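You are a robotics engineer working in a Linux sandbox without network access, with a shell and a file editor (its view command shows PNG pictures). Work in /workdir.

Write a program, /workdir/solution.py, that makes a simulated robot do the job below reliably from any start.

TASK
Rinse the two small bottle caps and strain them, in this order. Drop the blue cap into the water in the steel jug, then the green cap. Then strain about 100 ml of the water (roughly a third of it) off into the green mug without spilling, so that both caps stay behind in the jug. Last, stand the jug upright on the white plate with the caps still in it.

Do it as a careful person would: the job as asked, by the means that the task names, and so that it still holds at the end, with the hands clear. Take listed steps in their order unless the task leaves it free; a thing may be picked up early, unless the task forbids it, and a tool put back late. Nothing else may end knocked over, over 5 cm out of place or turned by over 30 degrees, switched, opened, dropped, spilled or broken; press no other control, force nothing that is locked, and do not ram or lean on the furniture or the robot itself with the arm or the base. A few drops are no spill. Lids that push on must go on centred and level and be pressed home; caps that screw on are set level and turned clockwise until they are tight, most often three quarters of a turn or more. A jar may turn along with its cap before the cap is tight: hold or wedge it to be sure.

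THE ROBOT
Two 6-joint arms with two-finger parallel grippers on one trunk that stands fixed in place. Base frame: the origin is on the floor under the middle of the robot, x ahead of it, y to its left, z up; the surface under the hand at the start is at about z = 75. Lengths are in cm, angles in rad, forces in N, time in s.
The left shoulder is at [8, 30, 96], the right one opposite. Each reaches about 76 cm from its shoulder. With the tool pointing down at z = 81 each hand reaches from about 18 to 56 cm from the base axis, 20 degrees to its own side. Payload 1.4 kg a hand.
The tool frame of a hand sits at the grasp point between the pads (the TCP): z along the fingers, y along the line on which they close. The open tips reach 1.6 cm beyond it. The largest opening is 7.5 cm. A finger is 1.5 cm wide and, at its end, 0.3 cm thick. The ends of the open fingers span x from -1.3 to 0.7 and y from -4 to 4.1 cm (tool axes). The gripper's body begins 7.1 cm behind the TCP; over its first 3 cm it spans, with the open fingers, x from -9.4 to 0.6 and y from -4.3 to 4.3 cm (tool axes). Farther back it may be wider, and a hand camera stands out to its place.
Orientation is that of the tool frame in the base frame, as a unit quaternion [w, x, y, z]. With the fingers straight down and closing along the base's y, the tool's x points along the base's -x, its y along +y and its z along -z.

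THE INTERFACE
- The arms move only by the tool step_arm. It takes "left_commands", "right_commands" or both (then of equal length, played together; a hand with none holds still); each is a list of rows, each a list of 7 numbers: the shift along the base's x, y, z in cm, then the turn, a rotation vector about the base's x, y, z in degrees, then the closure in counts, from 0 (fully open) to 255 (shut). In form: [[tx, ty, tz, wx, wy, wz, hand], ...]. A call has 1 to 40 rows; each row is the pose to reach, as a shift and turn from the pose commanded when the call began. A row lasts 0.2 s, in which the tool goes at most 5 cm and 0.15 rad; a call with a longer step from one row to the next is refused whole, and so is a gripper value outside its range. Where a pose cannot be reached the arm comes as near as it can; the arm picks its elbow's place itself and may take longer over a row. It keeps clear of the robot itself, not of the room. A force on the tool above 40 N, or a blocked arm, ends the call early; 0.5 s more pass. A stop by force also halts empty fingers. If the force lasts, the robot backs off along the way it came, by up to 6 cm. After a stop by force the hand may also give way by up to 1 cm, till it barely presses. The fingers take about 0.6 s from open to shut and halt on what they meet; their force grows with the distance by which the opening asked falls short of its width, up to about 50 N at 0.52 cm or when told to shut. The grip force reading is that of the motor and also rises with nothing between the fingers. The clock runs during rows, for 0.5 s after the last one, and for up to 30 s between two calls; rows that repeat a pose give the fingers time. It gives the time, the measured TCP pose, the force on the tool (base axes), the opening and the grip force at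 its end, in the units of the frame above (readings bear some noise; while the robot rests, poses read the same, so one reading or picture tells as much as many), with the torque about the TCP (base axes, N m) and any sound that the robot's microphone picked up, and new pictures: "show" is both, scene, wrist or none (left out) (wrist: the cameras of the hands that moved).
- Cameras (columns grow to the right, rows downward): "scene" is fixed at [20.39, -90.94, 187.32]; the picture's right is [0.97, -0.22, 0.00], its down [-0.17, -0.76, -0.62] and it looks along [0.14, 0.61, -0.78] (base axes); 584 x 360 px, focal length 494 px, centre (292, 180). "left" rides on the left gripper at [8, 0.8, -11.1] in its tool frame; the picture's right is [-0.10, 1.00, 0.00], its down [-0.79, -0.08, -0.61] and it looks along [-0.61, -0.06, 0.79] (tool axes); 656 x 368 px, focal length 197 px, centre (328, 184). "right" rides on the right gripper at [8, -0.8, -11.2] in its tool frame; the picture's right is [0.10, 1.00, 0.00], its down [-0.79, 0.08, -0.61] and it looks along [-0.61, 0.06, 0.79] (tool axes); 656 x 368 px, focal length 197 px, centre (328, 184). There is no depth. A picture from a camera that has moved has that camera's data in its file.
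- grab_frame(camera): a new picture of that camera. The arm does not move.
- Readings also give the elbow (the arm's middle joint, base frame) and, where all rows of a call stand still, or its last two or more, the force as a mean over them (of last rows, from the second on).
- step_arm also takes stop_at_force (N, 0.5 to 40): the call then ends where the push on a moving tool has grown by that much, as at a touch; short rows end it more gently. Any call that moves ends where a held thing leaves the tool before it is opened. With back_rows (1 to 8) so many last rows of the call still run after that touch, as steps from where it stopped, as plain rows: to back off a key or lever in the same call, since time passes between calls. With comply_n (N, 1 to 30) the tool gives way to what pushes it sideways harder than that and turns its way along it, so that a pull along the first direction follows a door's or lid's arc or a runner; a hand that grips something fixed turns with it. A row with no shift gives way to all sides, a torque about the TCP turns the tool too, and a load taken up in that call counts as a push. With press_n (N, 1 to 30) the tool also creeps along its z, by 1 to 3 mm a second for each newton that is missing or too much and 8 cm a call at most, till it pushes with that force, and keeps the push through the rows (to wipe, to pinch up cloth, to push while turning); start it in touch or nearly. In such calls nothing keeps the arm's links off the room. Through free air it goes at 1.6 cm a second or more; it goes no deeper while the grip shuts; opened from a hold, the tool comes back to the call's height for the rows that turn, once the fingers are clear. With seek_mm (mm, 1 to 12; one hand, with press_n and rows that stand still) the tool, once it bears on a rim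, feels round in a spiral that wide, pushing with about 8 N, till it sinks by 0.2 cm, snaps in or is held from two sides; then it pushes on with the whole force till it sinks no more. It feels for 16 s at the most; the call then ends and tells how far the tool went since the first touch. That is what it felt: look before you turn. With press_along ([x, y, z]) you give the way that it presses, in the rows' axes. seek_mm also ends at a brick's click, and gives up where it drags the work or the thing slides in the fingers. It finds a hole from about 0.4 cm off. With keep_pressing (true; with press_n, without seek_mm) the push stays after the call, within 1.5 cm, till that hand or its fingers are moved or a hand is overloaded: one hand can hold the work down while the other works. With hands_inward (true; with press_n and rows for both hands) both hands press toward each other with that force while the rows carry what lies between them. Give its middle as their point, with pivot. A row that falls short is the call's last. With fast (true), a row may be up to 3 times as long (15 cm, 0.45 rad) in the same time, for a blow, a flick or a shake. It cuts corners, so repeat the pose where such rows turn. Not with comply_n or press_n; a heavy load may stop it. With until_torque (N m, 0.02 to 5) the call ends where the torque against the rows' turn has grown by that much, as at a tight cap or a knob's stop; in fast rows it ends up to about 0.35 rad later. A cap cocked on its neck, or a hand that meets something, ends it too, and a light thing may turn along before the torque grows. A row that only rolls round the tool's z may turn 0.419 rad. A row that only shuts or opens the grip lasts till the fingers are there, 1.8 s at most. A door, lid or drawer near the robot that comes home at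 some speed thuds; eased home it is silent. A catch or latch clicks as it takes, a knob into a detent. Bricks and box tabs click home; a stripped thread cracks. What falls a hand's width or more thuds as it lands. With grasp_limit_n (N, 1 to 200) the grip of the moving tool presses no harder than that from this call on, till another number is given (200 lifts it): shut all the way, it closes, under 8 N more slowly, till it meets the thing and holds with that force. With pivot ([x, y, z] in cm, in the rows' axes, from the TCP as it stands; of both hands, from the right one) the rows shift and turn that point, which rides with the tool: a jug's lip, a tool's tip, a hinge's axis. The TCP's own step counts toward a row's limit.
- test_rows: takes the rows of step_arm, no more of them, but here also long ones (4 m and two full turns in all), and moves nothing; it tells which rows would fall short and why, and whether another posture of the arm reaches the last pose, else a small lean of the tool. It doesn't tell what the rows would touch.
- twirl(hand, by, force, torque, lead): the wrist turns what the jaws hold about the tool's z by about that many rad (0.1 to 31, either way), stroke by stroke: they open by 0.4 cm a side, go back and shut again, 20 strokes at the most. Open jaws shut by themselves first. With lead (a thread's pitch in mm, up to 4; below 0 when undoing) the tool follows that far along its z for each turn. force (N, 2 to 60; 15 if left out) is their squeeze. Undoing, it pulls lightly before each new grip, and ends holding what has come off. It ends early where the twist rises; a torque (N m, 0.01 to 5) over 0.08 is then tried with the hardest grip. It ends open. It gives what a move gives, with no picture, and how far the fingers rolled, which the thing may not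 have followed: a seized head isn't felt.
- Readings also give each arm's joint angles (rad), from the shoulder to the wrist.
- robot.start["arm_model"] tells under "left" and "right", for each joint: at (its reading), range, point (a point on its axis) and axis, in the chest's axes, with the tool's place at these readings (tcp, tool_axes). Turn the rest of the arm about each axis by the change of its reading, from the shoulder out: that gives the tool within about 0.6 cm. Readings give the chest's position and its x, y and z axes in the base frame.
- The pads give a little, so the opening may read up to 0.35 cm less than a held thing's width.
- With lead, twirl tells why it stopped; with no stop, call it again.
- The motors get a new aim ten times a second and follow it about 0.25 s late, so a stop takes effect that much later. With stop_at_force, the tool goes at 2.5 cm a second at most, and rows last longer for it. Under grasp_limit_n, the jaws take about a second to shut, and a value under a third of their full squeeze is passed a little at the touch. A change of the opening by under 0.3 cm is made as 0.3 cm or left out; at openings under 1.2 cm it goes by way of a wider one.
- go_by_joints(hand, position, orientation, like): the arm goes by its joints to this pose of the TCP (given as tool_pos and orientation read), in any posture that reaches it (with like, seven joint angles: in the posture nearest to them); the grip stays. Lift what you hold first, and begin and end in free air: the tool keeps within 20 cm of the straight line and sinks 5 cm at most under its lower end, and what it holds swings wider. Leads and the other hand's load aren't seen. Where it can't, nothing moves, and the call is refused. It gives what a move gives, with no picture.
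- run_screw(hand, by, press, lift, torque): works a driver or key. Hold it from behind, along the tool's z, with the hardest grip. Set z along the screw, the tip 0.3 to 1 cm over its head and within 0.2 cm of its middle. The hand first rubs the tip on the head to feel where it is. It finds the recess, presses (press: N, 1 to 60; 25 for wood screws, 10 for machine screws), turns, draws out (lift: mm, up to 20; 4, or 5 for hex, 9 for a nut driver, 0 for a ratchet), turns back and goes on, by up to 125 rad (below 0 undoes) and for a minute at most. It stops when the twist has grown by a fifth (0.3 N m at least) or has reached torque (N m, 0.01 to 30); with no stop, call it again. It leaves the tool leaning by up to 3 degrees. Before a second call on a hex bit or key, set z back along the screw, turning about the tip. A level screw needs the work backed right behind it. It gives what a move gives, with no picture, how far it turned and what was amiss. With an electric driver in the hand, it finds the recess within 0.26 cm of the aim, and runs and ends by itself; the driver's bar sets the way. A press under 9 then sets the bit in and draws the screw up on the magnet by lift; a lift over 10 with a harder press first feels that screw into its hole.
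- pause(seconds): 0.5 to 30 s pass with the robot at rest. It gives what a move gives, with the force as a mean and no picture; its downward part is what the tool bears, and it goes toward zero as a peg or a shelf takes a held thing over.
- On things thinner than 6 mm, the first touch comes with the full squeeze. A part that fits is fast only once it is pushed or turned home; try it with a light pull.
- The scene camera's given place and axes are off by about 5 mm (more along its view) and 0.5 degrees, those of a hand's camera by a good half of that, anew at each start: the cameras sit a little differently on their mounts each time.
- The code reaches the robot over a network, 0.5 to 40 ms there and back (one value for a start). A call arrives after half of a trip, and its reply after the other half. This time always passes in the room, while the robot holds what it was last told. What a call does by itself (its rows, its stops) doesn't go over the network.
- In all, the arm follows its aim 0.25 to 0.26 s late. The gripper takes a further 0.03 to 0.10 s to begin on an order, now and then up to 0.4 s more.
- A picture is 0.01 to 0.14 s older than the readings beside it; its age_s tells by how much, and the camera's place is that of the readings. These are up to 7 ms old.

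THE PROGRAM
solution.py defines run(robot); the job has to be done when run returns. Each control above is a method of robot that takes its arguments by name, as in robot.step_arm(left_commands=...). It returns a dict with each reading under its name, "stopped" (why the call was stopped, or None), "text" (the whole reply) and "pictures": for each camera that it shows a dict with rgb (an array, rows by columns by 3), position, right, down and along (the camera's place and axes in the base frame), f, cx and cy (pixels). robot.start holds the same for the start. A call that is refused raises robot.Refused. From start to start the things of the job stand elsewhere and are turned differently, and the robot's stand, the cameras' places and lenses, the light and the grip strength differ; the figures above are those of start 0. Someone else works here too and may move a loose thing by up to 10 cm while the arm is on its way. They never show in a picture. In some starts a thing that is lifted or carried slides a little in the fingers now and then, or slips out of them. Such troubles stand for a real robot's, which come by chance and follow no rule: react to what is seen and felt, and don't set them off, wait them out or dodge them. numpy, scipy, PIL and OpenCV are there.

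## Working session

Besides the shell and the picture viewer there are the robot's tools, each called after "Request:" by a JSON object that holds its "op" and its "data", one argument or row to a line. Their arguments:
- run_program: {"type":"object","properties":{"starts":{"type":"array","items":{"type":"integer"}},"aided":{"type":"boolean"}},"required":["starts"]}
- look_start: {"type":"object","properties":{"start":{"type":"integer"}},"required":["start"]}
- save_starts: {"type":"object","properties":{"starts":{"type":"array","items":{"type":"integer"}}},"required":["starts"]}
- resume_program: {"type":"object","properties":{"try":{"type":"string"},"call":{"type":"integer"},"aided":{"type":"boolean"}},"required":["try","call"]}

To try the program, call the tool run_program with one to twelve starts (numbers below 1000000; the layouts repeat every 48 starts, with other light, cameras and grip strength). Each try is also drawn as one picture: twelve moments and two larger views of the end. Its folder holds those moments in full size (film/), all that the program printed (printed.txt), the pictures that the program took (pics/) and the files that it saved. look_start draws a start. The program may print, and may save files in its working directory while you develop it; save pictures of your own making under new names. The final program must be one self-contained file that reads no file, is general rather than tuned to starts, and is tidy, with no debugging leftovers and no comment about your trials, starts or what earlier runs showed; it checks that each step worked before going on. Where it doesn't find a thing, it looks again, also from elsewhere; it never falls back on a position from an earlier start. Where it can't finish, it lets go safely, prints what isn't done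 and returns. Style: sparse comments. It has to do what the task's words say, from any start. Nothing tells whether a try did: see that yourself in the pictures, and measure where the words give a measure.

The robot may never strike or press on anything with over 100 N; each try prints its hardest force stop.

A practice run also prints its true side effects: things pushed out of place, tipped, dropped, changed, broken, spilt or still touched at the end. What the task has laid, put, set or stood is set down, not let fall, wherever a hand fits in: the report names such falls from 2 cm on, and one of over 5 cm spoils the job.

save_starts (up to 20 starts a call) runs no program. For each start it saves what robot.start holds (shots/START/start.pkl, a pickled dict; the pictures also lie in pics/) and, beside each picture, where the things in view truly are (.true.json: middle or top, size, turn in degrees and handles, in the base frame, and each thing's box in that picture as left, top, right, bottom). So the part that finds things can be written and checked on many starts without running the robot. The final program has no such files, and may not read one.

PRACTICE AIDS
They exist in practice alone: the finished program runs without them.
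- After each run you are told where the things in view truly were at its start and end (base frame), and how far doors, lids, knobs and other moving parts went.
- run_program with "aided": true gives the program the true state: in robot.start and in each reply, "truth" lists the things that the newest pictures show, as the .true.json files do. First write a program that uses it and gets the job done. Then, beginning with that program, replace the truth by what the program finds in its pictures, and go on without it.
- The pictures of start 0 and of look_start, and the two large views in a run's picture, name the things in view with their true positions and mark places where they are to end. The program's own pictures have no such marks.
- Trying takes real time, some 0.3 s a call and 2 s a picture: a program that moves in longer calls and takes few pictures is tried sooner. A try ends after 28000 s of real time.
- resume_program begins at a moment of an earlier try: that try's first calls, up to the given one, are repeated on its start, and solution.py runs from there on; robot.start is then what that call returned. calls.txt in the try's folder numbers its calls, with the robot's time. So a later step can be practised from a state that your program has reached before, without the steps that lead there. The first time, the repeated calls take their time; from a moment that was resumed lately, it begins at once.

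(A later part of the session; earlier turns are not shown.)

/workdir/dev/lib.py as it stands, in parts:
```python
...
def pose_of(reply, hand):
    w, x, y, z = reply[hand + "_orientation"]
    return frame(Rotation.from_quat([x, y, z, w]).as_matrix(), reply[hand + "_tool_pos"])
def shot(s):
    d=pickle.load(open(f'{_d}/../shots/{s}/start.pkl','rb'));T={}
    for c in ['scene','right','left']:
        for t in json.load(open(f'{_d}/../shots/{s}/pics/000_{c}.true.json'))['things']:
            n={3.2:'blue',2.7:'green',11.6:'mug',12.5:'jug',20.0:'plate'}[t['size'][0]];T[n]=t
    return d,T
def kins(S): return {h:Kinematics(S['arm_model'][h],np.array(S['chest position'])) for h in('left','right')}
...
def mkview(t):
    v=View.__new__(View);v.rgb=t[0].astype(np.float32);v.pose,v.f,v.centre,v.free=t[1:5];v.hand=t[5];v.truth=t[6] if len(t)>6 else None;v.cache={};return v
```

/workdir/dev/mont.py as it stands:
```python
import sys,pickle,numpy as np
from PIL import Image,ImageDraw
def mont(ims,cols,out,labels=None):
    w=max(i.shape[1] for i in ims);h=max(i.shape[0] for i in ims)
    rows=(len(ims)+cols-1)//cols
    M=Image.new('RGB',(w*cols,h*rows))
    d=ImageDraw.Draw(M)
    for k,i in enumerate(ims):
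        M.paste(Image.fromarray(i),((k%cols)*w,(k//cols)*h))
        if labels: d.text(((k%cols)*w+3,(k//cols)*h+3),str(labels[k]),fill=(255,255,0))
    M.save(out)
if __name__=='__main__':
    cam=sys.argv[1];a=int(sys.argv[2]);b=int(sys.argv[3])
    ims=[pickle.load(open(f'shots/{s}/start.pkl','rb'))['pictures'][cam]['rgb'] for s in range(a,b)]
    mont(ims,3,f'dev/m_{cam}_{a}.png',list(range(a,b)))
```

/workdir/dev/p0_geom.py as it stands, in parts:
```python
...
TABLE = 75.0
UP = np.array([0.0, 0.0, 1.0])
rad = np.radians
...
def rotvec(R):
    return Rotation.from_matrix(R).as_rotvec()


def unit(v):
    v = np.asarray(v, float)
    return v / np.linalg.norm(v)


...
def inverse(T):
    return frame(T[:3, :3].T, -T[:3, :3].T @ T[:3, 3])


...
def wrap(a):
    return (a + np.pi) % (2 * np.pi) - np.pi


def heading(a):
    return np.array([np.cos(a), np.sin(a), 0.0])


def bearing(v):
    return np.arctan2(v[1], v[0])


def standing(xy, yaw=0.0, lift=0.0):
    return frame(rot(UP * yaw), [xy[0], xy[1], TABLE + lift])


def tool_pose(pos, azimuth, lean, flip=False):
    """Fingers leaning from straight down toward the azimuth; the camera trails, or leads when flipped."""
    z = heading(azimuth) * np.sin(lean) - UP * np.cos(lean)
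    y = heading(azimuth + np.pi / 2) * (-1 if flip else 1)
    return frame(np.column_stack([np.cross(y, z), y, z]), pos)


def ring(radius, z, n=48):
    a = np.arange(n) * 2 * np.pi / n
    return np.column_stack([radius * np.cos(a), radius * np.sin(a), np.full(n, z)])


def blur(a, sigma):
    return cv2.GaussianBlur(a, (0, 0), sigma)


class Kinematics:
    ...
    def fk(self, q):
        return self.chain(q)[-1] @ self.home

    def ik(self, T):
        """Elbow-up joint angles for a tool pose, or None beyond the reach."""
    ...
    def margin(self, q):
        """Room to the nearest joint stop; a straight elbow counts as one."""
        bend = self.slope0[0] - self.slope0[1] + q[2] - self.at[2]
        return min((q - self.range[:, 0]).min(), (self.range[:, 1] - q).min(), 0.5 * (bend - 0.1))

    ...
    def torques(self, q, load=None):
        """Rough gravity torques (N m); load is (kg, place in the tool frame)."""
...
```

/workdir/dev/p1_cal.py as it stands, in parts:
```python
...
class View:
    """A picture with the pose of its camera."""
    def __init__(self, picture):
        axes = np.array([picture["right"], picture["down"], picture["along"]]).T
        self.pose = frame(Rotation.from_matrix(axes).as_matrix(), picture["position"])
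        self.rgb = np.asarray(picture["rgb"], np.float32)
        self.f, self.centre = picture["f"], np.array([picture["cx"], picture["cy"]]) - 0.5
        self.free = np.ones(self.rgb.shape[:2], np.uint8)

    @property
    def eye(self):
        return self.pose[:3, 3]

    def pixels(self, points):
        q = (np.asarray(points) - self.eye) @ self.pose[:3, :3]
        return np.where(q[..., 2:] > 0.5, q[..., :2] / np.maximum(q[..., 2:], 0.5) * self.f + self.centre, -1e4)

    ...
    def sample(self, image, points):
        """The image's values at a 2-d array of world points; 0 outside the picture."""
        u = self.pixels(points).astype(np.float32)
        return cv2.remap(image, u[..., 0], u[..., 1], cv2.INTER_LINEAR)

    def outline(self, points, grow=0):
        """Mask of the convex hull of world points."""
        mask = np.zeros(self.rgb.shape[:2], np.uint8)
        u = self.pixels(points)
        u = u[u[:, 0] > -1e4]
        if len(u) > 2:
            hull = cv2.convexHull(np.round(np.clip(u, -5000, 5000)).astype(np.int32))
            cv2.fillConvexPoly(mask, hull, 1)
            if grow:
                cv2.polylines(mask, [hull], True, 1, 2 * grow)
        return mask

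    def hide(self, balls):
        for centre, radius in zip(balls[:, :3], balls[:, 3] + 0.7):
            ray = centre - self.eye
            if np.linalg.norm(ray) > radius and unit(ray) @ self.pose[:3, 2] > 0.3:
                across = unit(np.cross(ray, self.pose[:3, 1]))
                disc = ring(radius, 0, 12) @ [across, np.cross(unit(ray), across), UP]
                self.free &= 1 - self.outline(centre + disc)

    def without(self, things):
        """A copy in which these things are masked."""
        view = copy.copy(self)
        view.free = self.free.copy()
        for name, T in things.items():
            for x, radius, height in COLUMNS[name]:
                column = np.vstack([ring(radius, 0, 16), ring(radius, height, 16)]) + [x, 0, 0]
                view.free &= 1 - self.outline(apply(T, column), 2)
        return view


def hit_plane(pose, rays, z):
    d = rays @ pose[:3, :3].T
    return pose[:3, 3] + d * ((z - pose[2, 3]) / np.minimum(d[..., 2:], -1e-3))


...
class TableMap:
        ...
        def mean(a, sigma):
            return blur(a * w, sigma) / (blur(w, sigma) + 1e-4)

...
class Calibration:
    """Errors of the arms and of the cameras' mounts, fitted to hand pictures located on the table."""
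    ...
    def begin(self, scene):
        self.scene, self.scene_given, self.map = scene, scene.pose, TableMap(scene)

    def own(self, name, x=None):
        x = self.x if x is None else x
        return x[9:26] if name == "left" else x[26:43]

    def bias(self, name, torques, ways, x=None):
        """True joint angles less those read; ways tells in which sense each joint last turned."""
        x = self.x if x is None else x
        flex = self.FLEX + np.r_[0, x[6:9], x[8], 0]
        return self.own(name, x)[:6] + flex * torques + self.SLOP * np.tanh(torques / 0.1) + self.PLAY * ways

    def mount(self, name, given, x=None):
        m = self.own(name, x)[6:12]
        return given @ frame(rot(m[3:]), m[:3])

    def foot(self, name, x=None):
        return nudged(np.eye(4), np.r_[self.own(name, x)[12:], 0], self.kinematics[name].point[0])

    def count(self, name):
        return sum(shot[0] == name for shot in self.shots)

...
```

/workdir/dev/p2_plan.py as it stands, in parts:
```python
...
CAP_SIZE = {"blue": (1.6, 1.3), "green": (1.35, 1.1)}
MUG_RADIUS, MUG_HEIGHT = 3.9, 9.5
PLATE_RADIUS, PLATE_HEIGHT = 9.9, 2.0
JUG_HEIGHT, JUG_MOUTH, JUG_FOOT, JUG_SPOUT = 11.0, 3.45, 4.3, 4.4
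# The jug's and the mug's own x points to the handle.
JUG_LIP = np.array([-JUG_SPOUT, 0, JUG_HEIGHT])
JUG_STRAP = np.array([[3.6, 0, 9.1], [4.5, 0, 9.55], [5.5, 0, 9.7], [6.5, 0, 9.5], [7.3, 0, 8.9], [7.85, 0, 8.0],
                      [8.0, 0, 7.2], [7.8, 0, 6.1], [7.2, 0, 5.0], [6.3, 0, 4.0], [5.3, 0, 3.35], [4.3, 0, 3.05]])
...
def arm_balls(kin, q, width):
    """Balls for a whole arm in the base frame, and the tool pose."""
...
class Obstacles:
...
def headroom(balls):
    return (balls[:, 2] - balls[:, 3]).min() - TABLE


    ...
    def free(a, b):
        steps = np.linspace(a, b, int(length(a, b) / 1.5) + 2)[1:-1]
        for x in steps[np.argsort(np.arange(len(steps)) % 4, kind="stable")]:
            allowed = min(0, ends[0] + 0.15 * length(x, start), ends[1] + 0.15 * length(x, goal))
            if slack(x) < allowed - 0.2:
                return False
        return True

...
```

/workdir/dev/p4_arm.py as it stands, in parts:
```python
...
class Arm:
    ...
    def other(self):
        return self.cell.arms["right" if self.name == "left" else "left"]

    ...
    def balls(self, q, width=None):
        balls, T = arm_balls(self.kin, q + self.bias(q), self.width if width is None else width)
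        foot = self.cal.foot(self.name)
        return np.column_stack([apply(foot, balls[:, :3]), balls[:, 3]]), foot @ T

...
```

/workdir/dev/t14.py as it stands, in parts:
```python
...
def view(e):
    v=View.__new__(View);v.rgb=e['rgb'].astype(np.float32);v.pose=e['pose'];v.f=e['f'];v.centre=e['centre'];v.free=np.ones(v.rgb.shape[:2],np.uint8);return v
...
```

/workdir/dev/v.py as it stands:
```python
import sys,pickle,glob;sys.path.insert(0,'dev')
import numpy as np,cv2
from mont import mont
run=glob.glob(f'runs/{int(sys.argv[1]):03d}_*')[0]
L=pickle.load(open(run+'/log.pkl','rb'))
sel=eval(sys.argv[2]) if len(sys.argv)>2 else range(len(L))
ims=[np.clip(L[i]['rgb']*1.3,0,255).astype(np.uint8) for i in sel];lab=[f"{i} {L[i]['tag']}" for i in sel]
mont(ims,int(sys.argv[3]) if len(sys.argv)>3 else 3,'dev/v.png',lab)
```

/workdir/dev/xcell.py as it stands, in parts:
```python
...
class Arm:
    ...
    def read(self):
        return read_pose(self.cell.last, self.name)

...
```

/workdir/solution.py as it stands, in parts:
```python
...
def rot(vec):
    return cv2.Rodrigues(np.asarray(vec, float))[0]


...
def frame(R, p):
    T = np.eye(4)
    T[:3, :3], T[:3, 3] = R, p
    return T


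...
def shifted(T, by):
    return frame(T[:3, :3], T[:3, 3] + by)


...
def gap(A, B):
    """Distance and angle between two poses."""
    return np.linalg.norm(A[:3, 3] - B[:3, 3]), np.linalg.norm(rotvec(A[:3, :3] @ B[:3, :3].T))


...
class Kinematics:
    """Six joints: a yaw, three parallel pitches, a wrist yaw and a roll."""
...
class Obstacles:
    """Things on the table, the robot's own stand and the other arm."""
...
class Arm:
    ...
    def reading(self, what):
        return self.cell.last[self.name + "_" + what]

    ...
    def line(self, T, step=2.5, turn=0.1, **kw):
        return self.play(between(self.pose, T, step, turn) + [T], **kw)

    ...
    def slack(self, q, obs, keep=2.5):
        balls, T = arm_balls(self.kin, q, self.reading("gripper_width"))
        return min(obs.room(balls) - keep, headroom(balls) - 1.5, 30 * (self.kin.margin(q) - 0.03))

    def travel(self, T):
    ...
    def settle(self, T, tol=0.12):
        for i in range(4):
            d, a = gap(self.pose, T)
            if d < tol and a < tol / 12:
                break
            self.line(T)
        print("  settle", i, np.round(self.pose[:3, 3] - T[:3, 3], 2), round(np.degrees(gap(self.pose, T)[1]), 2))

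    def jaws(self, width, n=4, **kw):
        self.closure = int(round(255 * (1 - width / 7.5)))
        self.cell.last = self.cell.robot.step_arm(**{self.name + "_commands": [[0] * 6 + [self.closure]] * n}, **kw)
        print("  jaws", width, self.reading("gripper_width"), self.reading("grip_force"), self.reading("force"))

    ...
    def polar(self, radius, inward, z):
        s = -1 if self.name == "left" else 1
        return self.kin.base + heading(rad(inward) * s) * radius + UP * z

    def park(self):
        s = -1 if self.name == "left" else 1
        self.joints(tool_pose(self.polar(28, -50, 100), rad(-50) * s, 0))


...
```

View /workdir/dev/v.png

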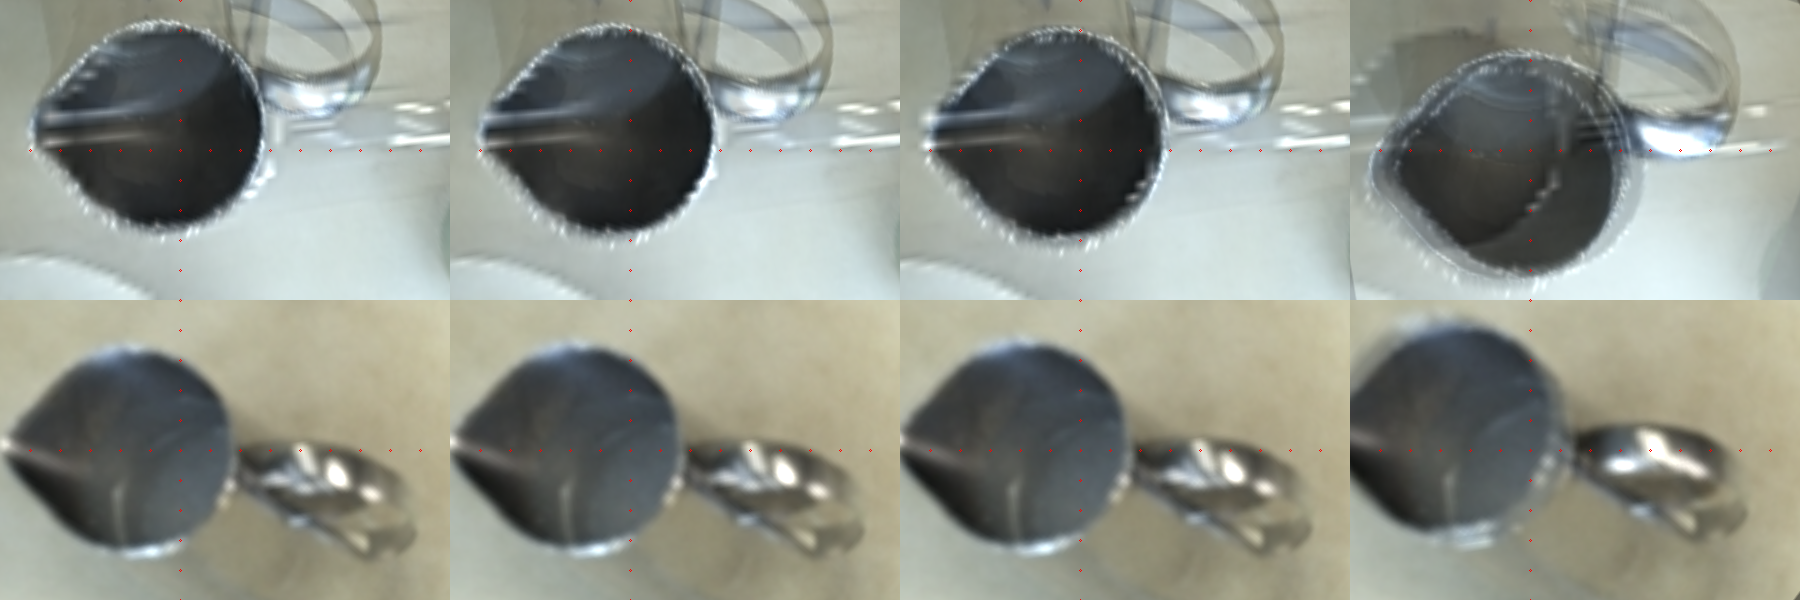

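```bash
cd /workdir; python3 - <<'E'
s=open('/workdir/dev/p1_cal.py').read()
s=s.replace('''        self.free = np.ones(self.rgb.shape[:2], np.uint8)

''','''        self.free = np.ones(self.rgb.shape[:2], np.uint8)
        self.cache = {}

''',1)
s=s.replace('''    def outline(self''','''    def feature(self, name):
        """Brightness or a hue against the table's colour; NaN where the picture is masked."""
        if not self.cache:
            table = np.dstack([*np.mgrid[28:80:1.0, -45:45:1.0], np.full((52, 90), TABLE)])
            colours = self.sample(self.rgb, table)[self.sample(self.free.astype(np.float32), table) > 0.99]
            if len(colours) < 50:
                colours = self.rgb.reshape(-1, 3)
            white = np.median(colours[colours[:, 2] >= np.median(colours[:, 2])], axis=0)
            r, g, b = cv2.split(np.log(blur(self.rgb, 0.6) / white + 0.05))
            hues = {"blue": (b - np.maximum(r, g)) / 0.5, "green": (g - np.maximum(r, b)) / 0.3,
                    "pink": np.minimum(r - g, r + 2 * b - 3 * g) / 0.3}
            self.cache = {k: np.clip(1.3 * a - 0.3, 0, 1) for k, a in hues.items()}
            self.cache["light"] = (r + g + b) / 3
            for a in self.cache.values():
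                a[self.free == 0] = a[:2] = a[-2:] = a[:, :2] = a[:, -2:] = np.nan
        return self.cache[name]

    def probe(self, name, points):
        u = self.pixels(points).astype(np.float32)
        return cv2.remap(self.feature(name), u[..., 0], u[..., 1], cv2.INTER_LINEAR, borderMode=cv2.BORDER_REPLICATE)

    def outline(self''',1)
open('/workdir/dev/p1_cal.py','w').write(s)
E
cat > dev/p3_see.py <<'E'


# ---------------------------------------------------------------- finding things

# An edge is (feature, full contrast, weight, points, outward directions), in the thing's own frame and as seen from
# the given eyes. The feature is higher inside it, or lower with a negative contrast; with a tuple, either will do.

def arc(eyes, radius, z, near, n):
    """The part of a circle that faces the eye, or the rest of it."""
    half = np.arccos(np.minimum(radius / (np.hypot(eyes[:, :1], eyes[:, 1:2]) + 1e-6), 0.9))
    a = np.arctan2(eyes[:, 1:2], eyes[:, :1])
    a = a + half * np.linspace(-0.9, 0.9, n) if near else a + np.pi + (np.pi - half) * np.linspace(-0.9, 0.9, n)
    out = np.dstack([np.cos(a), np.sin(a), np.zeros_like(a)])
    return out * radius + UP * z, out


def flanks(eyes, radii, heights):
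    half = np.arccos(np.minimum(radii / (np.hypot(eyes[:, :1], eyes[:, 1:2]) + 1e-6), 1))
    a = np.arctan2(eyes[:, 1:2], eyes[:, :1]) + np.hstack([half, -half])
    out = np.dstack([np.cos(a), np.sin(a), np.zeros_like(a)])
    return out * np.tile(radii, 2)[:, None] + UP * np.tile(heights, 2)[:, None], out


def cap_edges(name, eyes):
    radius, height = CAP_SIZE[name]
    return [(name, 1, 1, *arc(eyes, radius, 0, True, 8)), (name, 1, 1, *arc(eyes, radius, height, False, 8))]


def mug_edges(name, eyes):
    heights = np.linspace(1.5, MUG_HEIGHT - 1, 6)
    return [("green", 1, 1, *flanks(eyes, np.full(6, MUG_RADIUS), heights)),
            ("green", 1, 0.5, *arc(eyes, MUG_RADIUS - 0.2, 0, True, 8)),
            ("green", -1, 1, *arc(eyes, MUG_RADIUS - 0.1, MUG_HEIGHT, True, 12))]


def plate_edges(name, eyes):
    return [("pink", 1, 1, ring(1.9, PLATE_FLOOR, 12), ring(1, 0, 12)),
            ("light", (0.25,), 1, ring(PLATE_RADIUS, PLATE_HEIGHT, 36), ring(1, 0, 36))]


def jug_rim(n):
    a = (np.arange(n) + 0.5) * 2 * np.pi / n - np.pi
    a = a - 0.3 * np.sin(a)
    r = JUG_MOUTH - 0.08 + (JUG_SPOUT - JUG_MOUTH) * np.exp(-(a / 0.42) ** 2)
    points = np.column_stack([-r * np.cos(a), r * np.sin(a), np.full(n, JUG_HEIGHT - 0.1)])
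    out = np.cross(UP, np.roll(points, -1, axis=0) - np.roll(points, 1, axis=0))
    return points, out / np.linalg.norm(out, axis=1, keepdims=True)


def jug_edges(name, eyes):
    strap = JUG_STRAP[1:8]
    sides = np.repeat([[0, 1, 0], [0, -1, 0]], len(strap), axis=0)
    return [("light", -0.7, 1, *jug_rim(40)),
            ("light", (0.5,), 0.25, np.vstack([strap, strap]) + sides * STRAP_WIDTH / 2, sides)]


EDGES = {"blue": cap_edges, "green": cap_edges, "mug": mug_edges, "plate": plate_edges, "jug": jug_edges}


def agreement(view, name, poses, reach):
    """How well each pose explains a picture, and the share of its edges that is in sight."""
    R, p = poses[:, :3, :3].transpose(0, 2, 1), poses[:, None, :3, 3]
    eyes = ((view.eye - p) @ poses[:, :3, :3])[:, 0]
    reach = np.maximum(reach, 1.1 * np.linalg.norm(eyes, axis=1) / view.f)[:, None, None]
    score = seen = total = 0
    for feature, contrast, weight, points, out in EDGES[name](name, eyes):
        step = view.probe(feature, (points - out * reach) @ R + p) - view.probe(feature, (points + out * reach) @ R + p)
        step = np.tanh(1.5 * (abs(step) / contrast[0] if isinstance(contrast, tuple) else step / contrast))
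        score = score + weight * np.nan_to_num(step).mean(axis=1)
        seen = seen + weight * np.isfinite(step).mean(axis=1)
        total += weight
    return score / total, seen / total


def rating(views, name, poses, reach):
    """The mean agreement over the views that show the thing; it falls where less than one does."""
    score, seen = np.sum([agreement(view, name, poses, reach) for view in views], axis=0)
    return score / np.maximum(seen, 0.8)


def upright(X):
    poses = np.tile(np.eye(4), (len(X), 1, 1))
    poses[:, :3, :3] = Rotation.from_rotvec(X[:, 3:] * UP).as_matrix()
    poses[:, :3, 3] = X[:, :3]
    return poses


def grid(*axes):
    return np.stack(np.meshgrid(*axes, indexing="ij"), axis=-1).reshape(-1, len(axes))


def find(views, name, around=None, span=12.0, lift=0.0):
    """The best standing pose of a thing and its rating, anywhere on the table or around a place."""
    step = 0.7 if name in CAP_SIZE else 1.0
    low, high = ((16, -55), (92, 58)) if around is None else (around[:2] - span, around[:2] + span + 0.01)
    X = grid(np.arange(low[0], high[0], step), np.arange(low[1], high[1], step), [TABLE + lift], [0.0])
    reach = 0.8 * step
    X = X[np.argsort(-rating(views, name, upright(X), reach))[:40]]
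    turn = rad(15) * (name == "jug")
    if turn:
        X = (X[:, None] + grid([0], [0], [0], np.arange(24) * turn)).reshape(-1, 4)
    for keep in (30, 12, 6, 3, 2, 1):
        X = X[np.argsort(-rating(views, name, upright(X), reach))[:keep]]
        step, turn, reach = step * 0.5, turn * 0.55, max(reach * 0.6, 0.2)
        around = np.array([-1, 0, 1])
        X = (X[:, None] + grid(around * step, around * step, [0], around * turn if turn else [0])).reshape(-1, 4)
    poses = upright(X)
    best = poses[np.argmax(rating(views, name, poses, reach))]
    return best, rating(views, name, best[None], 0.6 if name == "plate" else 0.4)[0]
E
sed -i 's/^PLATE_RADIUS, PLATE_HEIGHT = 9.9, 2.0/PLATE_RADIUS, PLATE_HEIGHT, PLATE_FLOOR = 9.9, 2.0, 0.6/; s/^JUG_LIP = /STRAP_WIDTH = 1.5\nJUG_LIP = /' dev/p2_plan.py
cat > dev/t22.py <<'E'
import sys;sys.path.insert(0,'dev')
from lib import *
D=pickle.load(open('dev/views.pkl','rb'))
def err(P,t): return np.r_[P[:2,3]-t['centre'][:2],np.degrees(wrap(bearing(P[:3,0])-rad(t['yaw'])))]
for st in(23,6):
    V,sc,T=D[st];sc=mkview(sc);V=[mkview(t) for t in V]
    for n in EDGES:
        t0=time.time();P,r=find([sc],n);t1=time.time()-t0
        print(st,n,'scene',err(P,T[n]),round(r,2),'t %.2f'%t1)
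        E=[]
        for v in V:
            t=v.truth[n];Pt=standing(t['centre'],rad(t['yaw']))
            if agreement(v,n,Pt[None],0.5)[1][0]<0.99 or unit(v.eye-Pt[:3,3]-UP*(11 if n=='jug' else 0))[2]<0.5 or t['tilt']>5:continue
            P,r=find([v],n,np.array(t['centre']));E.append(np.r_[err(P,t),r])
        E=np.array(E)
        print('    ',len(E),'median',np.median(E,axis=0),'sd',E.std(axis=0),'min r',E[:,3].min())
        if n=='jug':print(E.T)
E
python3 dev/t22.py
```

```text
23 blue scene [-1.61 -0.27 90.  ] 0.54 t 0.09
     15 median [-1.47 -0.07 90.    0.88] sd [0.05 0.19 0.   0.07] min r 0.6697142124176025
23 green scene [-1.76 -0.18 90.  ] 0.61 t 0.07
     16 median [-1.8  -0.06 90.    0.9 ] sd [0.07 0.15 0.   0.02] min r 0.8470733463764191
23 mug scene [-3.42  0.14 17.  ] 0.63 t 0.05
     11 median [-3.5   0.08 17.    0.68] sd [0.11 0.09 0.   0.06] min r 0.5150026082992554
23 plate scene [ -1.23  -0.05 -42.  ] 0.68 t 0.05
     4 median [ -1.42  -0.36 -42.     0.71] sd [0.23 0.05 0.   0.05] min r 0.597352921962738
23 jug scene [-0.99  1.39 -0.49] 0.88 t 0.06
     7 median [-0.75  1.44 -0.79  0.83] sd [ 0.11  0.18 49.15  0.04] min r 0.7498836517333984
[[ -0.73  -0.78  -0.64  -0.75  -0.86  -0.53  -0.89]
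 [  1.27   1.27   1.55   1.28   1.44   1.78   1.47]
 [  4.29  -1.55  -1.28  -0.79  -1.86 140.04  -0.59]
 [  0.79   0.83   0.87   0.84   0.77   0.83   0.75]]
6 blue scene [-0.75  0.24 90.  ] 0.83 t 0.05
     12 median [-0.78  0.3  90.    0.88] sd [0.07 0.19 0.   0.14] min r 0.48021048307418823
6 green scene [-0.75  0.24 90.  ] 0.9 t 0.05
     9 median [-0.83  0.32 90.    0.83] sd [0.07 0.14 0.   0.17] min r 0.4523046910762787
6 mug scene [-0.8   1.98 89.  ] 0.57 t 0.05
     4 median [-0.85  2.09 89.    0.59] sd [0.13 0.06 0.   0.04] min r 0.5209815502166748
6 plate scene [ -0.93   0.13 142.  ] 0.75 t 0.05
     3 median [ -0.7    0.31 142.     0.71] sd [0.02 0.05 0.   0.02] min r 0.6891657710075378
6 jug scene [ 0.81  1.09 -1.84] 0.92 t 0.06
     5 median [0.84 1.09 0.09 0.79] sd [0.08 0.02 0.44 0.1 ] min r 0.5563101172447205
[[ 0.84  0.7   0.86  0.94  0.84]
 [ 1.09  1.09  1.12  1.08  1.14]
 [-0.71  0.66  0.16  0.04  0.09]
 [ 0.56  0.81  0.84  0.79  0.75]]
```

```bash
cd /workdir; cat > dev/t23.py <<'E'
import sys;sys.path.insert(0,'dev')
from lib import *
d,T=shot(0);K=kins(d);h='right';k=K[h];gm=inverse(pose_of(d,h))@View(d['pictures'][h]).pose
cal=Calibration(K);idx=np.r_[6:9,26:43];SP=cal.SPREAD[idx]
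def jac(q,cam):
    tq=k.torques(q)
    def f(x):
        t=cal.foot(h,x)@k.fk(q+cal.bias(h,tq,0,x));return t@cal.mount(h,gm,x)@inverse(gm) if cam else t
    P=f(np.zeros(43));J=[]
    for i,s in zip(idx,SP):
        x=np.zeros(43);x[i]=s*.01;Q=f(x);J.append(np.r_[Q[:3,3]-P[:3,3],rotvec(Q[:3,:3]@P[:3,:3].T)]*100)
    return np.array(J).T
rng=np.random.default_rng(0);C=[]
def pose(r,i,z,a,l): return tool_pose(k.base+heading(rad(i))*r+UP*z,rad(i+a),rad(l))
while len(C)<1500:
    p=(rng.integers(13,35)*2,rng.integers(-1,13)*5,rng.integers(46,52)*2,rng.integers(-11,12)*10,rng.integers(-3,10)*5)
    P=pose(*p);q=k.ik(P)
    if q is None or k.margin(q)<0.1: continue
    if headroom(arm_balls(k,q,7.5)[0])<15.5 or P[1,3]>8: continue
    Cm=P@gm;ray=unit([0,-0.5,1]);hit=hit_plane(Cm,ray,TABLE)
    if (Cm[:3,:3]@ray)[2]>-0.8 or not(40<hit[0]<68 and abs(hit[1])<28):continue
    J=jac(q,True)/np.r_[[.12]*3,[.004]*3][:,None];C.append((p,J.T@J,q,hit))
G=[]
while len(G)<100:
    if len(G)%2: P=pose(rng.uniform(25,50),rng.uniform(-10,50),77,rng.uniform(-60,60),0)
    else: P=pose(rng.uniform(35,65),rng.uniform(-10,60),rng.uniform(82,92),rng.uniform(-50,50),rng.uniform(45,70))
    q=k.ik(P)
    if q is not None and k.margin(q)>0.05: J=jac(q,False);G.append(np.vstack([J[:3],J[3:]*8]))
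G=np.array(G);M=np.einsum('nij,nik->jk',G,G)/len(G);I=np.array([c[1] for c in C])
sel=list(rng.integers(0,len(C),8))
for it in range(32):
    j=it%8;A=np.eye(len(idx))+sum(I[s] for n,s in enumerate(sel) if n!=j)
    c=np.einsum('nij,ji->n',np.linalg.inv(A+I),M);sel[j]=int(np.argmin(c))
S=np.linalg.inv(np.eye(len(idx))+I[sel].sum(0));print(np.sqrt(np.einsum('nij,jk,nik->i',G,S,G)/len(G)))
import itertools
W=Arm.WEIGHTS;q0=k.ik(tool_pose(k.base+heading(rad(-50))*28+UP*100,rad(-50),0))
best=min(itertools.permutations(sel),key=lambda o:sum(np.linalg.norm((a-b)*W) for a,b in zip([q0]+[C[i][2] for i in o],[C[i][2] for i in o]+[q0])))
for s in best: print(tuple(map(int,C[s][0])),C[s][2],C[s][3])
E
python3 dev/t23.py
```

```text
[0.11 0.08 0.13 0.02 0.02 0.03]
(42, -5, 94, 80, 25) [-0.16  0.56  1.25  1.28  1.14 -1.46] [ 49.73 -27.22  75.  ]
(44, 30, 94, -90, -15) [0.33 0.75 1.02 1.42 1.31 1.37] [40.41 -1.95 75.  ]
(50, 10, 100, -30, 25) [0.21 0.83 0.57 1.36 1.8  0.51] [ 65.63 -25.14  75.  ]
(48, 40, 94, 70, 25) [ 0.64  0.81  0.83  1.36  1.15 -1.25] [40.62  7.22 75.  ]
(44, 50, 96, 100, -15) [ 1.07  0.66  1.09  1.4   1.83 -1.55] [40.59  0.21 75.  ]
(34, 15, 94, 100, -15) [ 0.52  0.27  1.75  1.15  1.83 -1.49] [ 41.98 -27.55  75.  ]
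(34, 30, 94, -10, 25) [0.54 0.04 1.96 0.71 1.65 0.17] [ 41.8  -10.86  75.  ]
(34, 5, 94, -100, -15) [-0.17  0.27  1.74  1.15  1.31  1.49] [ 40.31 -19.97  75.  ]
```

```bash
cd /workdir; cat > dev/p5_cell.py <<'E'


# ---------------------------------------------------------------- the workplace

class Cell:
    """The robot, its calibration and what is known about the things on the table."""
    # Radius, inward angle, height, azimuth from the radius and lean of the poses that calibrate an arm.
    ROUND = [(42, -5, 94, 80, 25), (44, 30, 94, -90, -15), (50, 10, 100, -30, 25), (48, 40, 94, 70, 25),
             (44, 50, 96, 100, -15), (34, 15, 94, 100, -15), (34, 30, 94, -10, 25), (34, 5, 94, -100, -15)]
    SURE = {"blue": 0.4, "green": 0.4, "mug": 0.35, "plate": 0.45, "jug": 0.55}

    def __init__(self, robot):
        self.robot, self.last = robot, robot.start
        chest = np.array(robot.start["chest position"])
        self.kinematics = {name: Kinematics(robot.start["arm_model"][name], chest) for name in ("left", "right")}
        self.calibration = Calibration(self.kinematics)
        self.arms = {name: Arm(self, name) for name in self.kinematics}
        self.things = {}

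    def obstacles(self, arm, skip=()):
        things = {name: T for name, T in self.things.items() if name not in skip}
        return Obstacles(things, arm.other.balls(arm.other.q)[0])

    def scene(self):
        view = View(self.robot.grab_frame(camera="scene")["pictures"]["scene"])
        if self.calibration.scene is not None:
            view.pose = self.calibration.scene.pose
        for arm in self.arms.values():
            view.hide(arm.balls(arm.q)[0])
        return view

    def calibrate(self):
        for arm in self.arms.values():
            arm.line(shifted(arm.pose, UP * 11))
        for arm in self.arms.values():
            arm.park()
        scene = self.scene()
        scene.rgb = (scene.rgb + self.scene().rgb) / 2
        self.calibration.begin(scene)
        for name in EDGES:
            self.spot(name, [scene])
        for arm in self.arms.values():
            for radius, inward, z, azimuth, lean in self.ROUND:
                arm.travel(tool_pose(arm.polar(radius, rad(inward), z), -arm.side * rad(inward + azimuth), rad(lean)))
                arm.look()
            arm.park()

    def spot(self, name, views, around=None, span=12.0):
        """Notes where the pictures show a thing; False if they do not."""
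        others = {other: T for other, T in self.things.items() if other != name and other in ("jug", "mug")}
        T, score = find([view.without(others) for view in views], name, around, span)
        if score > self.SURE[name]:
            self.things[name] = T
        return score > self.SURE[name]

    def vantage(self, arm, target, distance, slant, azimuth=None, keep=4.5):
        """A tool pose from which the hand camera sees the target; slant and azimuth are ranges for the eye."""
        dice, obstacles = np.random.default_rng(1), self.obstacles(arm)
        mount, options = arm.mount, []
        for _ in range(500):
            tilt, turn = dice.uniform(*slant), dice.uniform(*(azimuth or (-np.pi, np.pi)))
            back = heading(turn) * np.sin(tilt) + UP * np.cos(tilt)
            ray = unit([dice.uniform(-0.45, 0.45), dice.uniform(-0.55, -0.42), 1])
            axis = np.cross(ray, -back)
            R = rot(back * dice.uniform(-np.pi, np.pi)) @ rot(unit(axis) * np.arccos(-ray @ back))
            T = frame(R, target + back * distance * dice.uniform(1, 1.25)) @ inverse(mount)
            q = arm.ik(T)
            if q is not None and self.kinematics[arm.name].margin(q) > 0.08:
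                options.append((np.linalg.norm((q - arm.q) * arm.WEIGHTS) + 40 * abs(ray[0]), q, T))
        for _, q, T in sorted(options, key=lambda option: option[0]):
            if arm.slack(q, obstacles, keep) > 0:
                return T
        return None
E
python3 - <<'E'
s=open('/workdir/dev/p1_cal.py').read()
s=s.replace("        view.free = self.free.copy()\n","        view.free, view.cache = self.free.copy(), {}\n")
open('/workdir/dev/p1_cal.py','w').write(s)
E
cat > dev/xdev.py <<'E'


import pickle, time
LOG, TRUTH, CELL = [], {}, []
np.set_printoptions(precision=2, suppress=True, linewidth=170)


def _note(reply):
    for t in reply.get("truth", []):
        n = {3.2: 'blue', 2.7: 'green', 11.6: 'mug', 12.5: 'jug', 20.0: 'plate'}.get(t['size'][0], t["name"])
        TRUTH[n] = t
    return reply


def tpose(n):
    t = TRUTH[n]
    c = np.array(t["centre"]) - heading(rad(t["yaw"])) * (1.85 if n in ("jug", "mug") else 0)
    return standing(c, rad(t["yaw"]))


def err(cell, n):
    if n not in TRUTH or n not in cell.things:
        return None
    T, P = tpose(n), cell.things[n]
    return np.r_[P[:2, 3] - T[:2, 3], np.degrees(wrap(bearing(P[:3, 0]) - bearing(T[:3, 0])))]


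def keep(cell, tag, v):
    LOG.append(dict(tag=tag, rgb=v.rgb.astype(np.uint8), pose=v.pose, f=v.f, centre=v.centre, free=v.free, time=cell.last["time"], truth=dict(TRUTH),
                    things=dict(cell.things), tools={h: a.pose for h, a in cell.arms.items()}, widths={h: a.width for h, a in cell.arms.items()}, calls=CALLS[0]))


CALLS = [0]


class Spy:
    def __init__(self, robot):
        self._r = robot

    def __getattr__(self, k):
        a = getattr(self._r, k)
        if k in ("step_arm", "grab_frame", "pause"):
            def call(**kw):
                CALLS[0] += 1
                r = _note(a(**kw))
                if k != "grab_frame" and ("sound" in r or r.get("stopped")):
                    print("   [call", CALLS[0], r.get("sound"), r.get("stopped"), "]")
                return r
            return call
        return a


_look, _scene = Arm.look, Cell.scene


def look(self, *a, tag=None, **kw):
    n, before = len(self.cal.shots), self.pose
    v = _look(self, *a, **kw)
    if len(self.cal.shots) == n and kw.get("learn", True):
        print("   look", len(LOG), self.name, "not located")
    elif self.cal.count(self.name) > 8 and gap(before, self.pose)[0] > 0.15:
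        print("   look", len(LOG), self.name, "shift", self.pose[:3, 3] - before[:3, 3])
    keep(self.cell, tag or self.name, v)
    return v


def scene(self):
    v = _scene(self)
    keep(self, "scene", v)
    return v


Arm.look, Cell.scene = look, scene


def dump(cell, name):
    state = dict(cal=cell.calibration, things=cell.things, calls=CALLS[0], truth=TRUTH,
                 arms={h: {k: v for k, v in a.__dict__.items() if k not in ("cell", "cal", "kin")} for h, a in cell.arms.items()})
    c = cell.calibration
    state["cal"] = dict(x=c.x, shots=c.shots, given=c.scene_given, scene={k: v for k, v in c.scene.__dict__.items() if k != "cache"})
    state["start"] = {k: v for k, v in cell.robot.start.items() if k in ("arm_model", "chest position", "left_orientation", "right_orientation", "left_tool_pos", "right_tool_pos")}
    state["start"]["pictures"] = {h: dict(p, rgb=np.zeros((2, 2, 3))) for h, p in cell.robot.start["pictures"].items()}
    pickle.dump(state, open(name + ".pkl", "wb"))
    print("== dumped", name, "at call", CALLS[0], "time", cell.last["time"])


def restore(robot, path):
    state = pickle.load(open(path, "rb"))
    now = robot.start
    robot = Spy(robot)
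    robot.start = state["start"]
    cell = Cell(robot)
    cell.last = now
    c, s = cell.calibration, state["cal"]
    v = View.__new__(View)
    v.__dict__.update(s["scene"], cache={})
    c.begin(v)
    c.x, c.shots, c.scene_given = s["x"], s["shots"], s["given"]
    cell.things = state["things"]
    TRUTH.update(state["truth"])
    CALLS[0] = state["calls"]
    for h, a in cell.arms.items():
        a.__dict__.update(state["arms"][h])
    return cell


def save():
    pickle.dump(LOG, open("log.pkl", "wb"))
E
cat > dev/x4.py <<'E'


def run(robot):
    _note(robot.start)
    cell = Cell(Spy(robot))
    try:
        go(cell)
    finally:
        save()


def off(arm, T):
    return arm.pose[:3, 3] - T[:3, 3], round(np.degrees(gap(arm.pose, T)[1]), 2)


def go(cell):
    L, R = cell.arms["left"], cell.arms["right"]
    cell.calibrate()
    v = cell.scene()
    for n in EDGES:
        print(n, cell.spot(n, [v]), err(cell, n))
    print("friction", np.degrees(L.friction), np.degrees(R.friction), "foot", [np.degrees(cell.calibration.own(h)[15:]) for h in cell.arms])
    dump(cell, "s1")
    for name in ("blue", "green"):
        c = cell.things[name][:3, 3]
        a = min(cell.arms.values(), key=lambda a: np.linalg.norm(c - a.kin.base))
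        az = bearing(c - a.kin.base)
        T = tool_pose(c + UP * 1.85, az, 0)
        a.travel(shifted(T, UP * 14))
        print("travel", off(a, shifted(T, UP * 14)))
        print(cell.spot(name, [a.look()], c), err(cell, name))
        T = tool_pose(cell.things[name][:3, 3] + UP * 1.85, az, 0)
        a.line(shifted(T, UP * 3)); print("line", off(a, shifted(T, UP * 3)))
        print(cell.spot(name, [a.look()], c), err(cell, name))
        T = tool_pose(cell.things[name][:3, 3] + UP * 1.85, az, 0)
        a.line(T, step=1); print("down", off(a, T), a.reading("force"))
        a.settle(T); print("settled", off(a, T), a.reading("force"))
        print("width", a.jaws(0, 12), a.reading("grip_force"))
        a.look(learn=False)
        print(TRUTH[name], a.pose[:3, 3])
        a.line(shifted(T, UP * 15))
        a.look()
        print(TRUTH[name], a.pose[:3, 3], a.width)
        J = cell.things["jug"]
        az = bearing(J[:3, 3] - a.kin.base)
        D = tool_pose(J[:3, 3] + UP * 11.8, az, rad(10))
        a.travel(shifted(D, UP * 7))
        print(cell.spot("jug", [a.look()], J[:3, 3]), err(cell, "jug"))
        D = tool_pose(cell.things["jug"][:3, 3] + UP * 11.8, az, rad(10))
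        a.line(shifted(D, UP * 1.5), step=1); a.settle(shifted(D, UP * 1.5)); a.line(D, step=0.6); print("drop", off(a, D))
        a.look(learn=False)
        a.jaws(4.0)
        print(cell.last["text"][-200:])
        a.line(shifted(D, UP * 7))
        a.jaws(7.5)
        a.look()
        print(TRUTH[name])
        cell.robot.pause(seconds=3)
        a.look(learn=False)
        print(TRUTH[name], TRUTH["jug"])
        a.park()
    dump(cell, "s2")
E
cat > mk.sh <<'E'
#!/bin/sh
cd /workdir; cat dev/p[0-9]_*.py dev/xdev.py "$@" > solution.py; python3 -c "import ast;ast.parse(open('solution.py').read())"
E
chmod +x mk.sh; mv mk.sh dev/; dev/mk.sh dev/x4.py
```

```text
(no output)
```

Request:
{"op": "run_program", "data": {
  "starts": [6],
  "aided": true
}}

```text
start 6: the program crashed; ended at 173 s after 76 calls; force stops 0; side effects: milk jug tipped; milk jug is still touched; picture: runs/007_start6/film.png
truly, at the start (base frame, cm): lid middle [37.0, 19.1, 75.6], turned -90.0 degrees; steel milk jug middle [42.5, 4.1, 80.5], turned -153.0 degrees; lid middle [31.0, -1.9, 75.5], turned -90.0 degrees; mug middle [50.0, -16.6, 79.7], turned -89.0 degrees; side plate middle [58.4, 37.9, 76.0], turned -142.0 degrees
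truly, at the end (base frame, cm): steel milk jug middle [38.4, 1.0, 86.9], turned -176.0 degrees; lid middle [31.0, -1.9, 75.5], turned -90.0 degrees; mug middle [50.0, -16.6, 79.7], turned -89.0 degrees; side plate middle [58.4, 37.9, 76.0], turned -142.0 degrees
ime 112.8
travel (array([-0.08, -0.19, -0.26]), np.float64(0.99))
True [-0.68  0.3  90.  ]
line (array([0.01, 0.03, 0.04]), np.float64(0.52))
True [-0.75  0.36 90.  ]
down (array([0.04, 0.18, 0.14]), np.float64(0.41)) [-1.2, -0.8, 1.9]
settled (array([-0.09,  0.  , -0.06]), np.float64(0.63)) [-3.1, 3.0, -0.1]
width 3.09 14.1
{'name': 'lid', 'centre': [37.0, 19.0, 75.7], 'size': [3.2, 3.2, 1.3], 'yaw': -90.0, 'tilt': 0, 'foot_top_z': [75.0, 76.3]} [36.44 19.27 76.76]
{'name': 'lid', 'centre': [36.7, 19.3, 90.6], 'size': [3.2, 3.2, 1.3], 'yaw': -91.0, 'tilt': 1, 'foot_top_z': [89.9, 91.3]} [36.07 19.56 91.74] 3.09
True [-0.73  0.22 -1.05]
drop (array([-0.01, -0.03,  0.12]), np.float64(0.09))
37]
right_elbow: [10.81, -35.7, 121.8]
left joints allow a turn about the tool's z of: [2.094, -1.92]
chest position: [-0.0, 0.02, 96.0]
chest axes: [[1.0, 0.0, 0.0], [0.0, 1.0, 0.0], [0.0, 0.0, 1.0]]
{'name': 'lid', 'centre': [44.6, 4.2, 76.0], 'size': [3.2, 3.2, 1.3], 'yaw': -105.0, 'tilt': 0, 'foot_top_z': [75.4, 76.7]}
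{'name': 'lid', 'centre': [44.6, 4.2, 76.0], 'size': [3.2, 3.2, 1.3], 'yaw': -105.0, 'tilt': 0, 'foot_top_z': [75.4, 76.7]} {'name': 'steel milk jug', 'centre': [42.5, 4.1, 80.5], 'size': [12.5, 8.6, 11.0], 'yaw': -153.0, 'tilt': 0, 'foot_top_z': [75.0, 86.0], 'handles': [[37.0, 1.4, 82.0]]}
travel (array([-0.03,  0.09, -0.15]), np.float64(0.61))
True [-0.67  0.22 90.  ]
line (array([0.04, 0.01, 0.16]), np.float64(0.18))
True [-0.71  0.18 90.  ]
down (array([0.52, 0.08, 0.76]), np.float64(1.86)) [-0.2, -0.9, 5.8]
settled (array([0.37, 0.18, 0.64]), np.float64(0.88)) [-4.6, -5.4, 15.0]
width 4.58 10.8
{'name': 'lid', 'centre': [31.0, -1.9, 75.5], 'size': [2.7, 2.7, 1.1], 'yaw': -90.0, 'tilt': 0, 'foot_top_z': [75.0, 76.1]} [30.86 -1.15 77.39]
{'name': 'lid', 'centre': [31.0, -1.9, 75.5], 'size': [2.7, 2.7, 1.1], 'yaw': -90.0, 'tilt': 0, 'foot_top_z': [75.0, 76.1]} [27.67 -3.56 87.84] 4.07
Traceback (most recent call last):
  File "solution.py", line 1023, in run
    go(cell)
    ~~^^^^^^
  File "solution.py", line 1063, in go
    a.travel(shifted(D, UP * 7))
    ~~~~~~~~^^^^^^^^^^^^^^^^^^^^
  File "solution.py", line 802, in travel
    raise Trouble(f"no free path for the {self.name} arm")
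<run_path>.Trouble: no free path for the right arm
```

```bash
cd /workdir; head -20 runs/007_start6/printed.txt; ls runs/007_start6; python3 - <<'E'
import pickle
L=pickle.load(open('runs/007_start6/log.pkl','rb'));print([(i,e['tag']) for i,e in enumerate(L)][17:])
E
python3 dev/v.py 7 "[20,21,23,24,25,26,28,29,30]" 3
```

```text
blue True [-0.67  0.13 90.  ]
green True [-0.73  0.22 90.  ]
mug True [-0.66  0.09 89.  ]
plate True [ -0.76   0.38 142.  ]
jug True [-0.8   0.28 -1.84]
friction [0.29 0.52 0.29 0.1  0.32 0.28] [0.2  0.54 0.25 0.13 0.31 0.27] foot [array([-0.06, -1.  ]), array([ 0.05, -1.03])]
== dumped s1 at call 41 time 112.8
travel (array([-0.08, -0.19, -0.26]), np.float64(0.99))
True [-0.68  0.3  90.  ]
line (array([0.01, 0.03, 0.04]), np.float64(0.52))
True [-0.75  0.36 90.  ]
down (array([0.04, 0.18, 0.14]), np.float64(0.41)) [-1.2, -0.8, 1.9]
settled (array([-0.09,  0.  , -0.06]), np.float64(0.63)) [-3.1, 3.0, -0.1]
width 3.09 14.1
{'name': 'lid', 'centre': [37.0, 19.0, 75.7], 'size': [3.2, 3.2, 1.3], 'yaw': -90.0, 'tilt': 0, 'foot_top_z': [75.0, 76.3]} [36.44 19.27 76.76]
{'name': 'lid', 'centre': [36.7, 19.3, 90.6], 'size': [3.2, 3.2, 1.3], 'yaw': -91.0, 'tilt': 1, 'foot_top_z': [89.9, 91.3]} [36.07 19.56 91.74] 3.09
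True [-0.73  0.22 -1.05]
drop (array([-0.01, -0.03,  0.12]), np.float64(0.09))
37]
right_elbow: [10.81, -35.7, 121.8]
calls.txt
film
film.png
log.pkl
pics
printed.txt
s1.pkl
solution.py
[(17, 'right'), (18, 'scene'), (19, 'left'), (20, 'left'), (21, 'left'), (22, 'left'), (23, 'left'), (24, 'left'), (25, 'left'), (26, 'left'), (27, 'right'), (28, 'right'), (29, 'right'), (30, 'right')]
```

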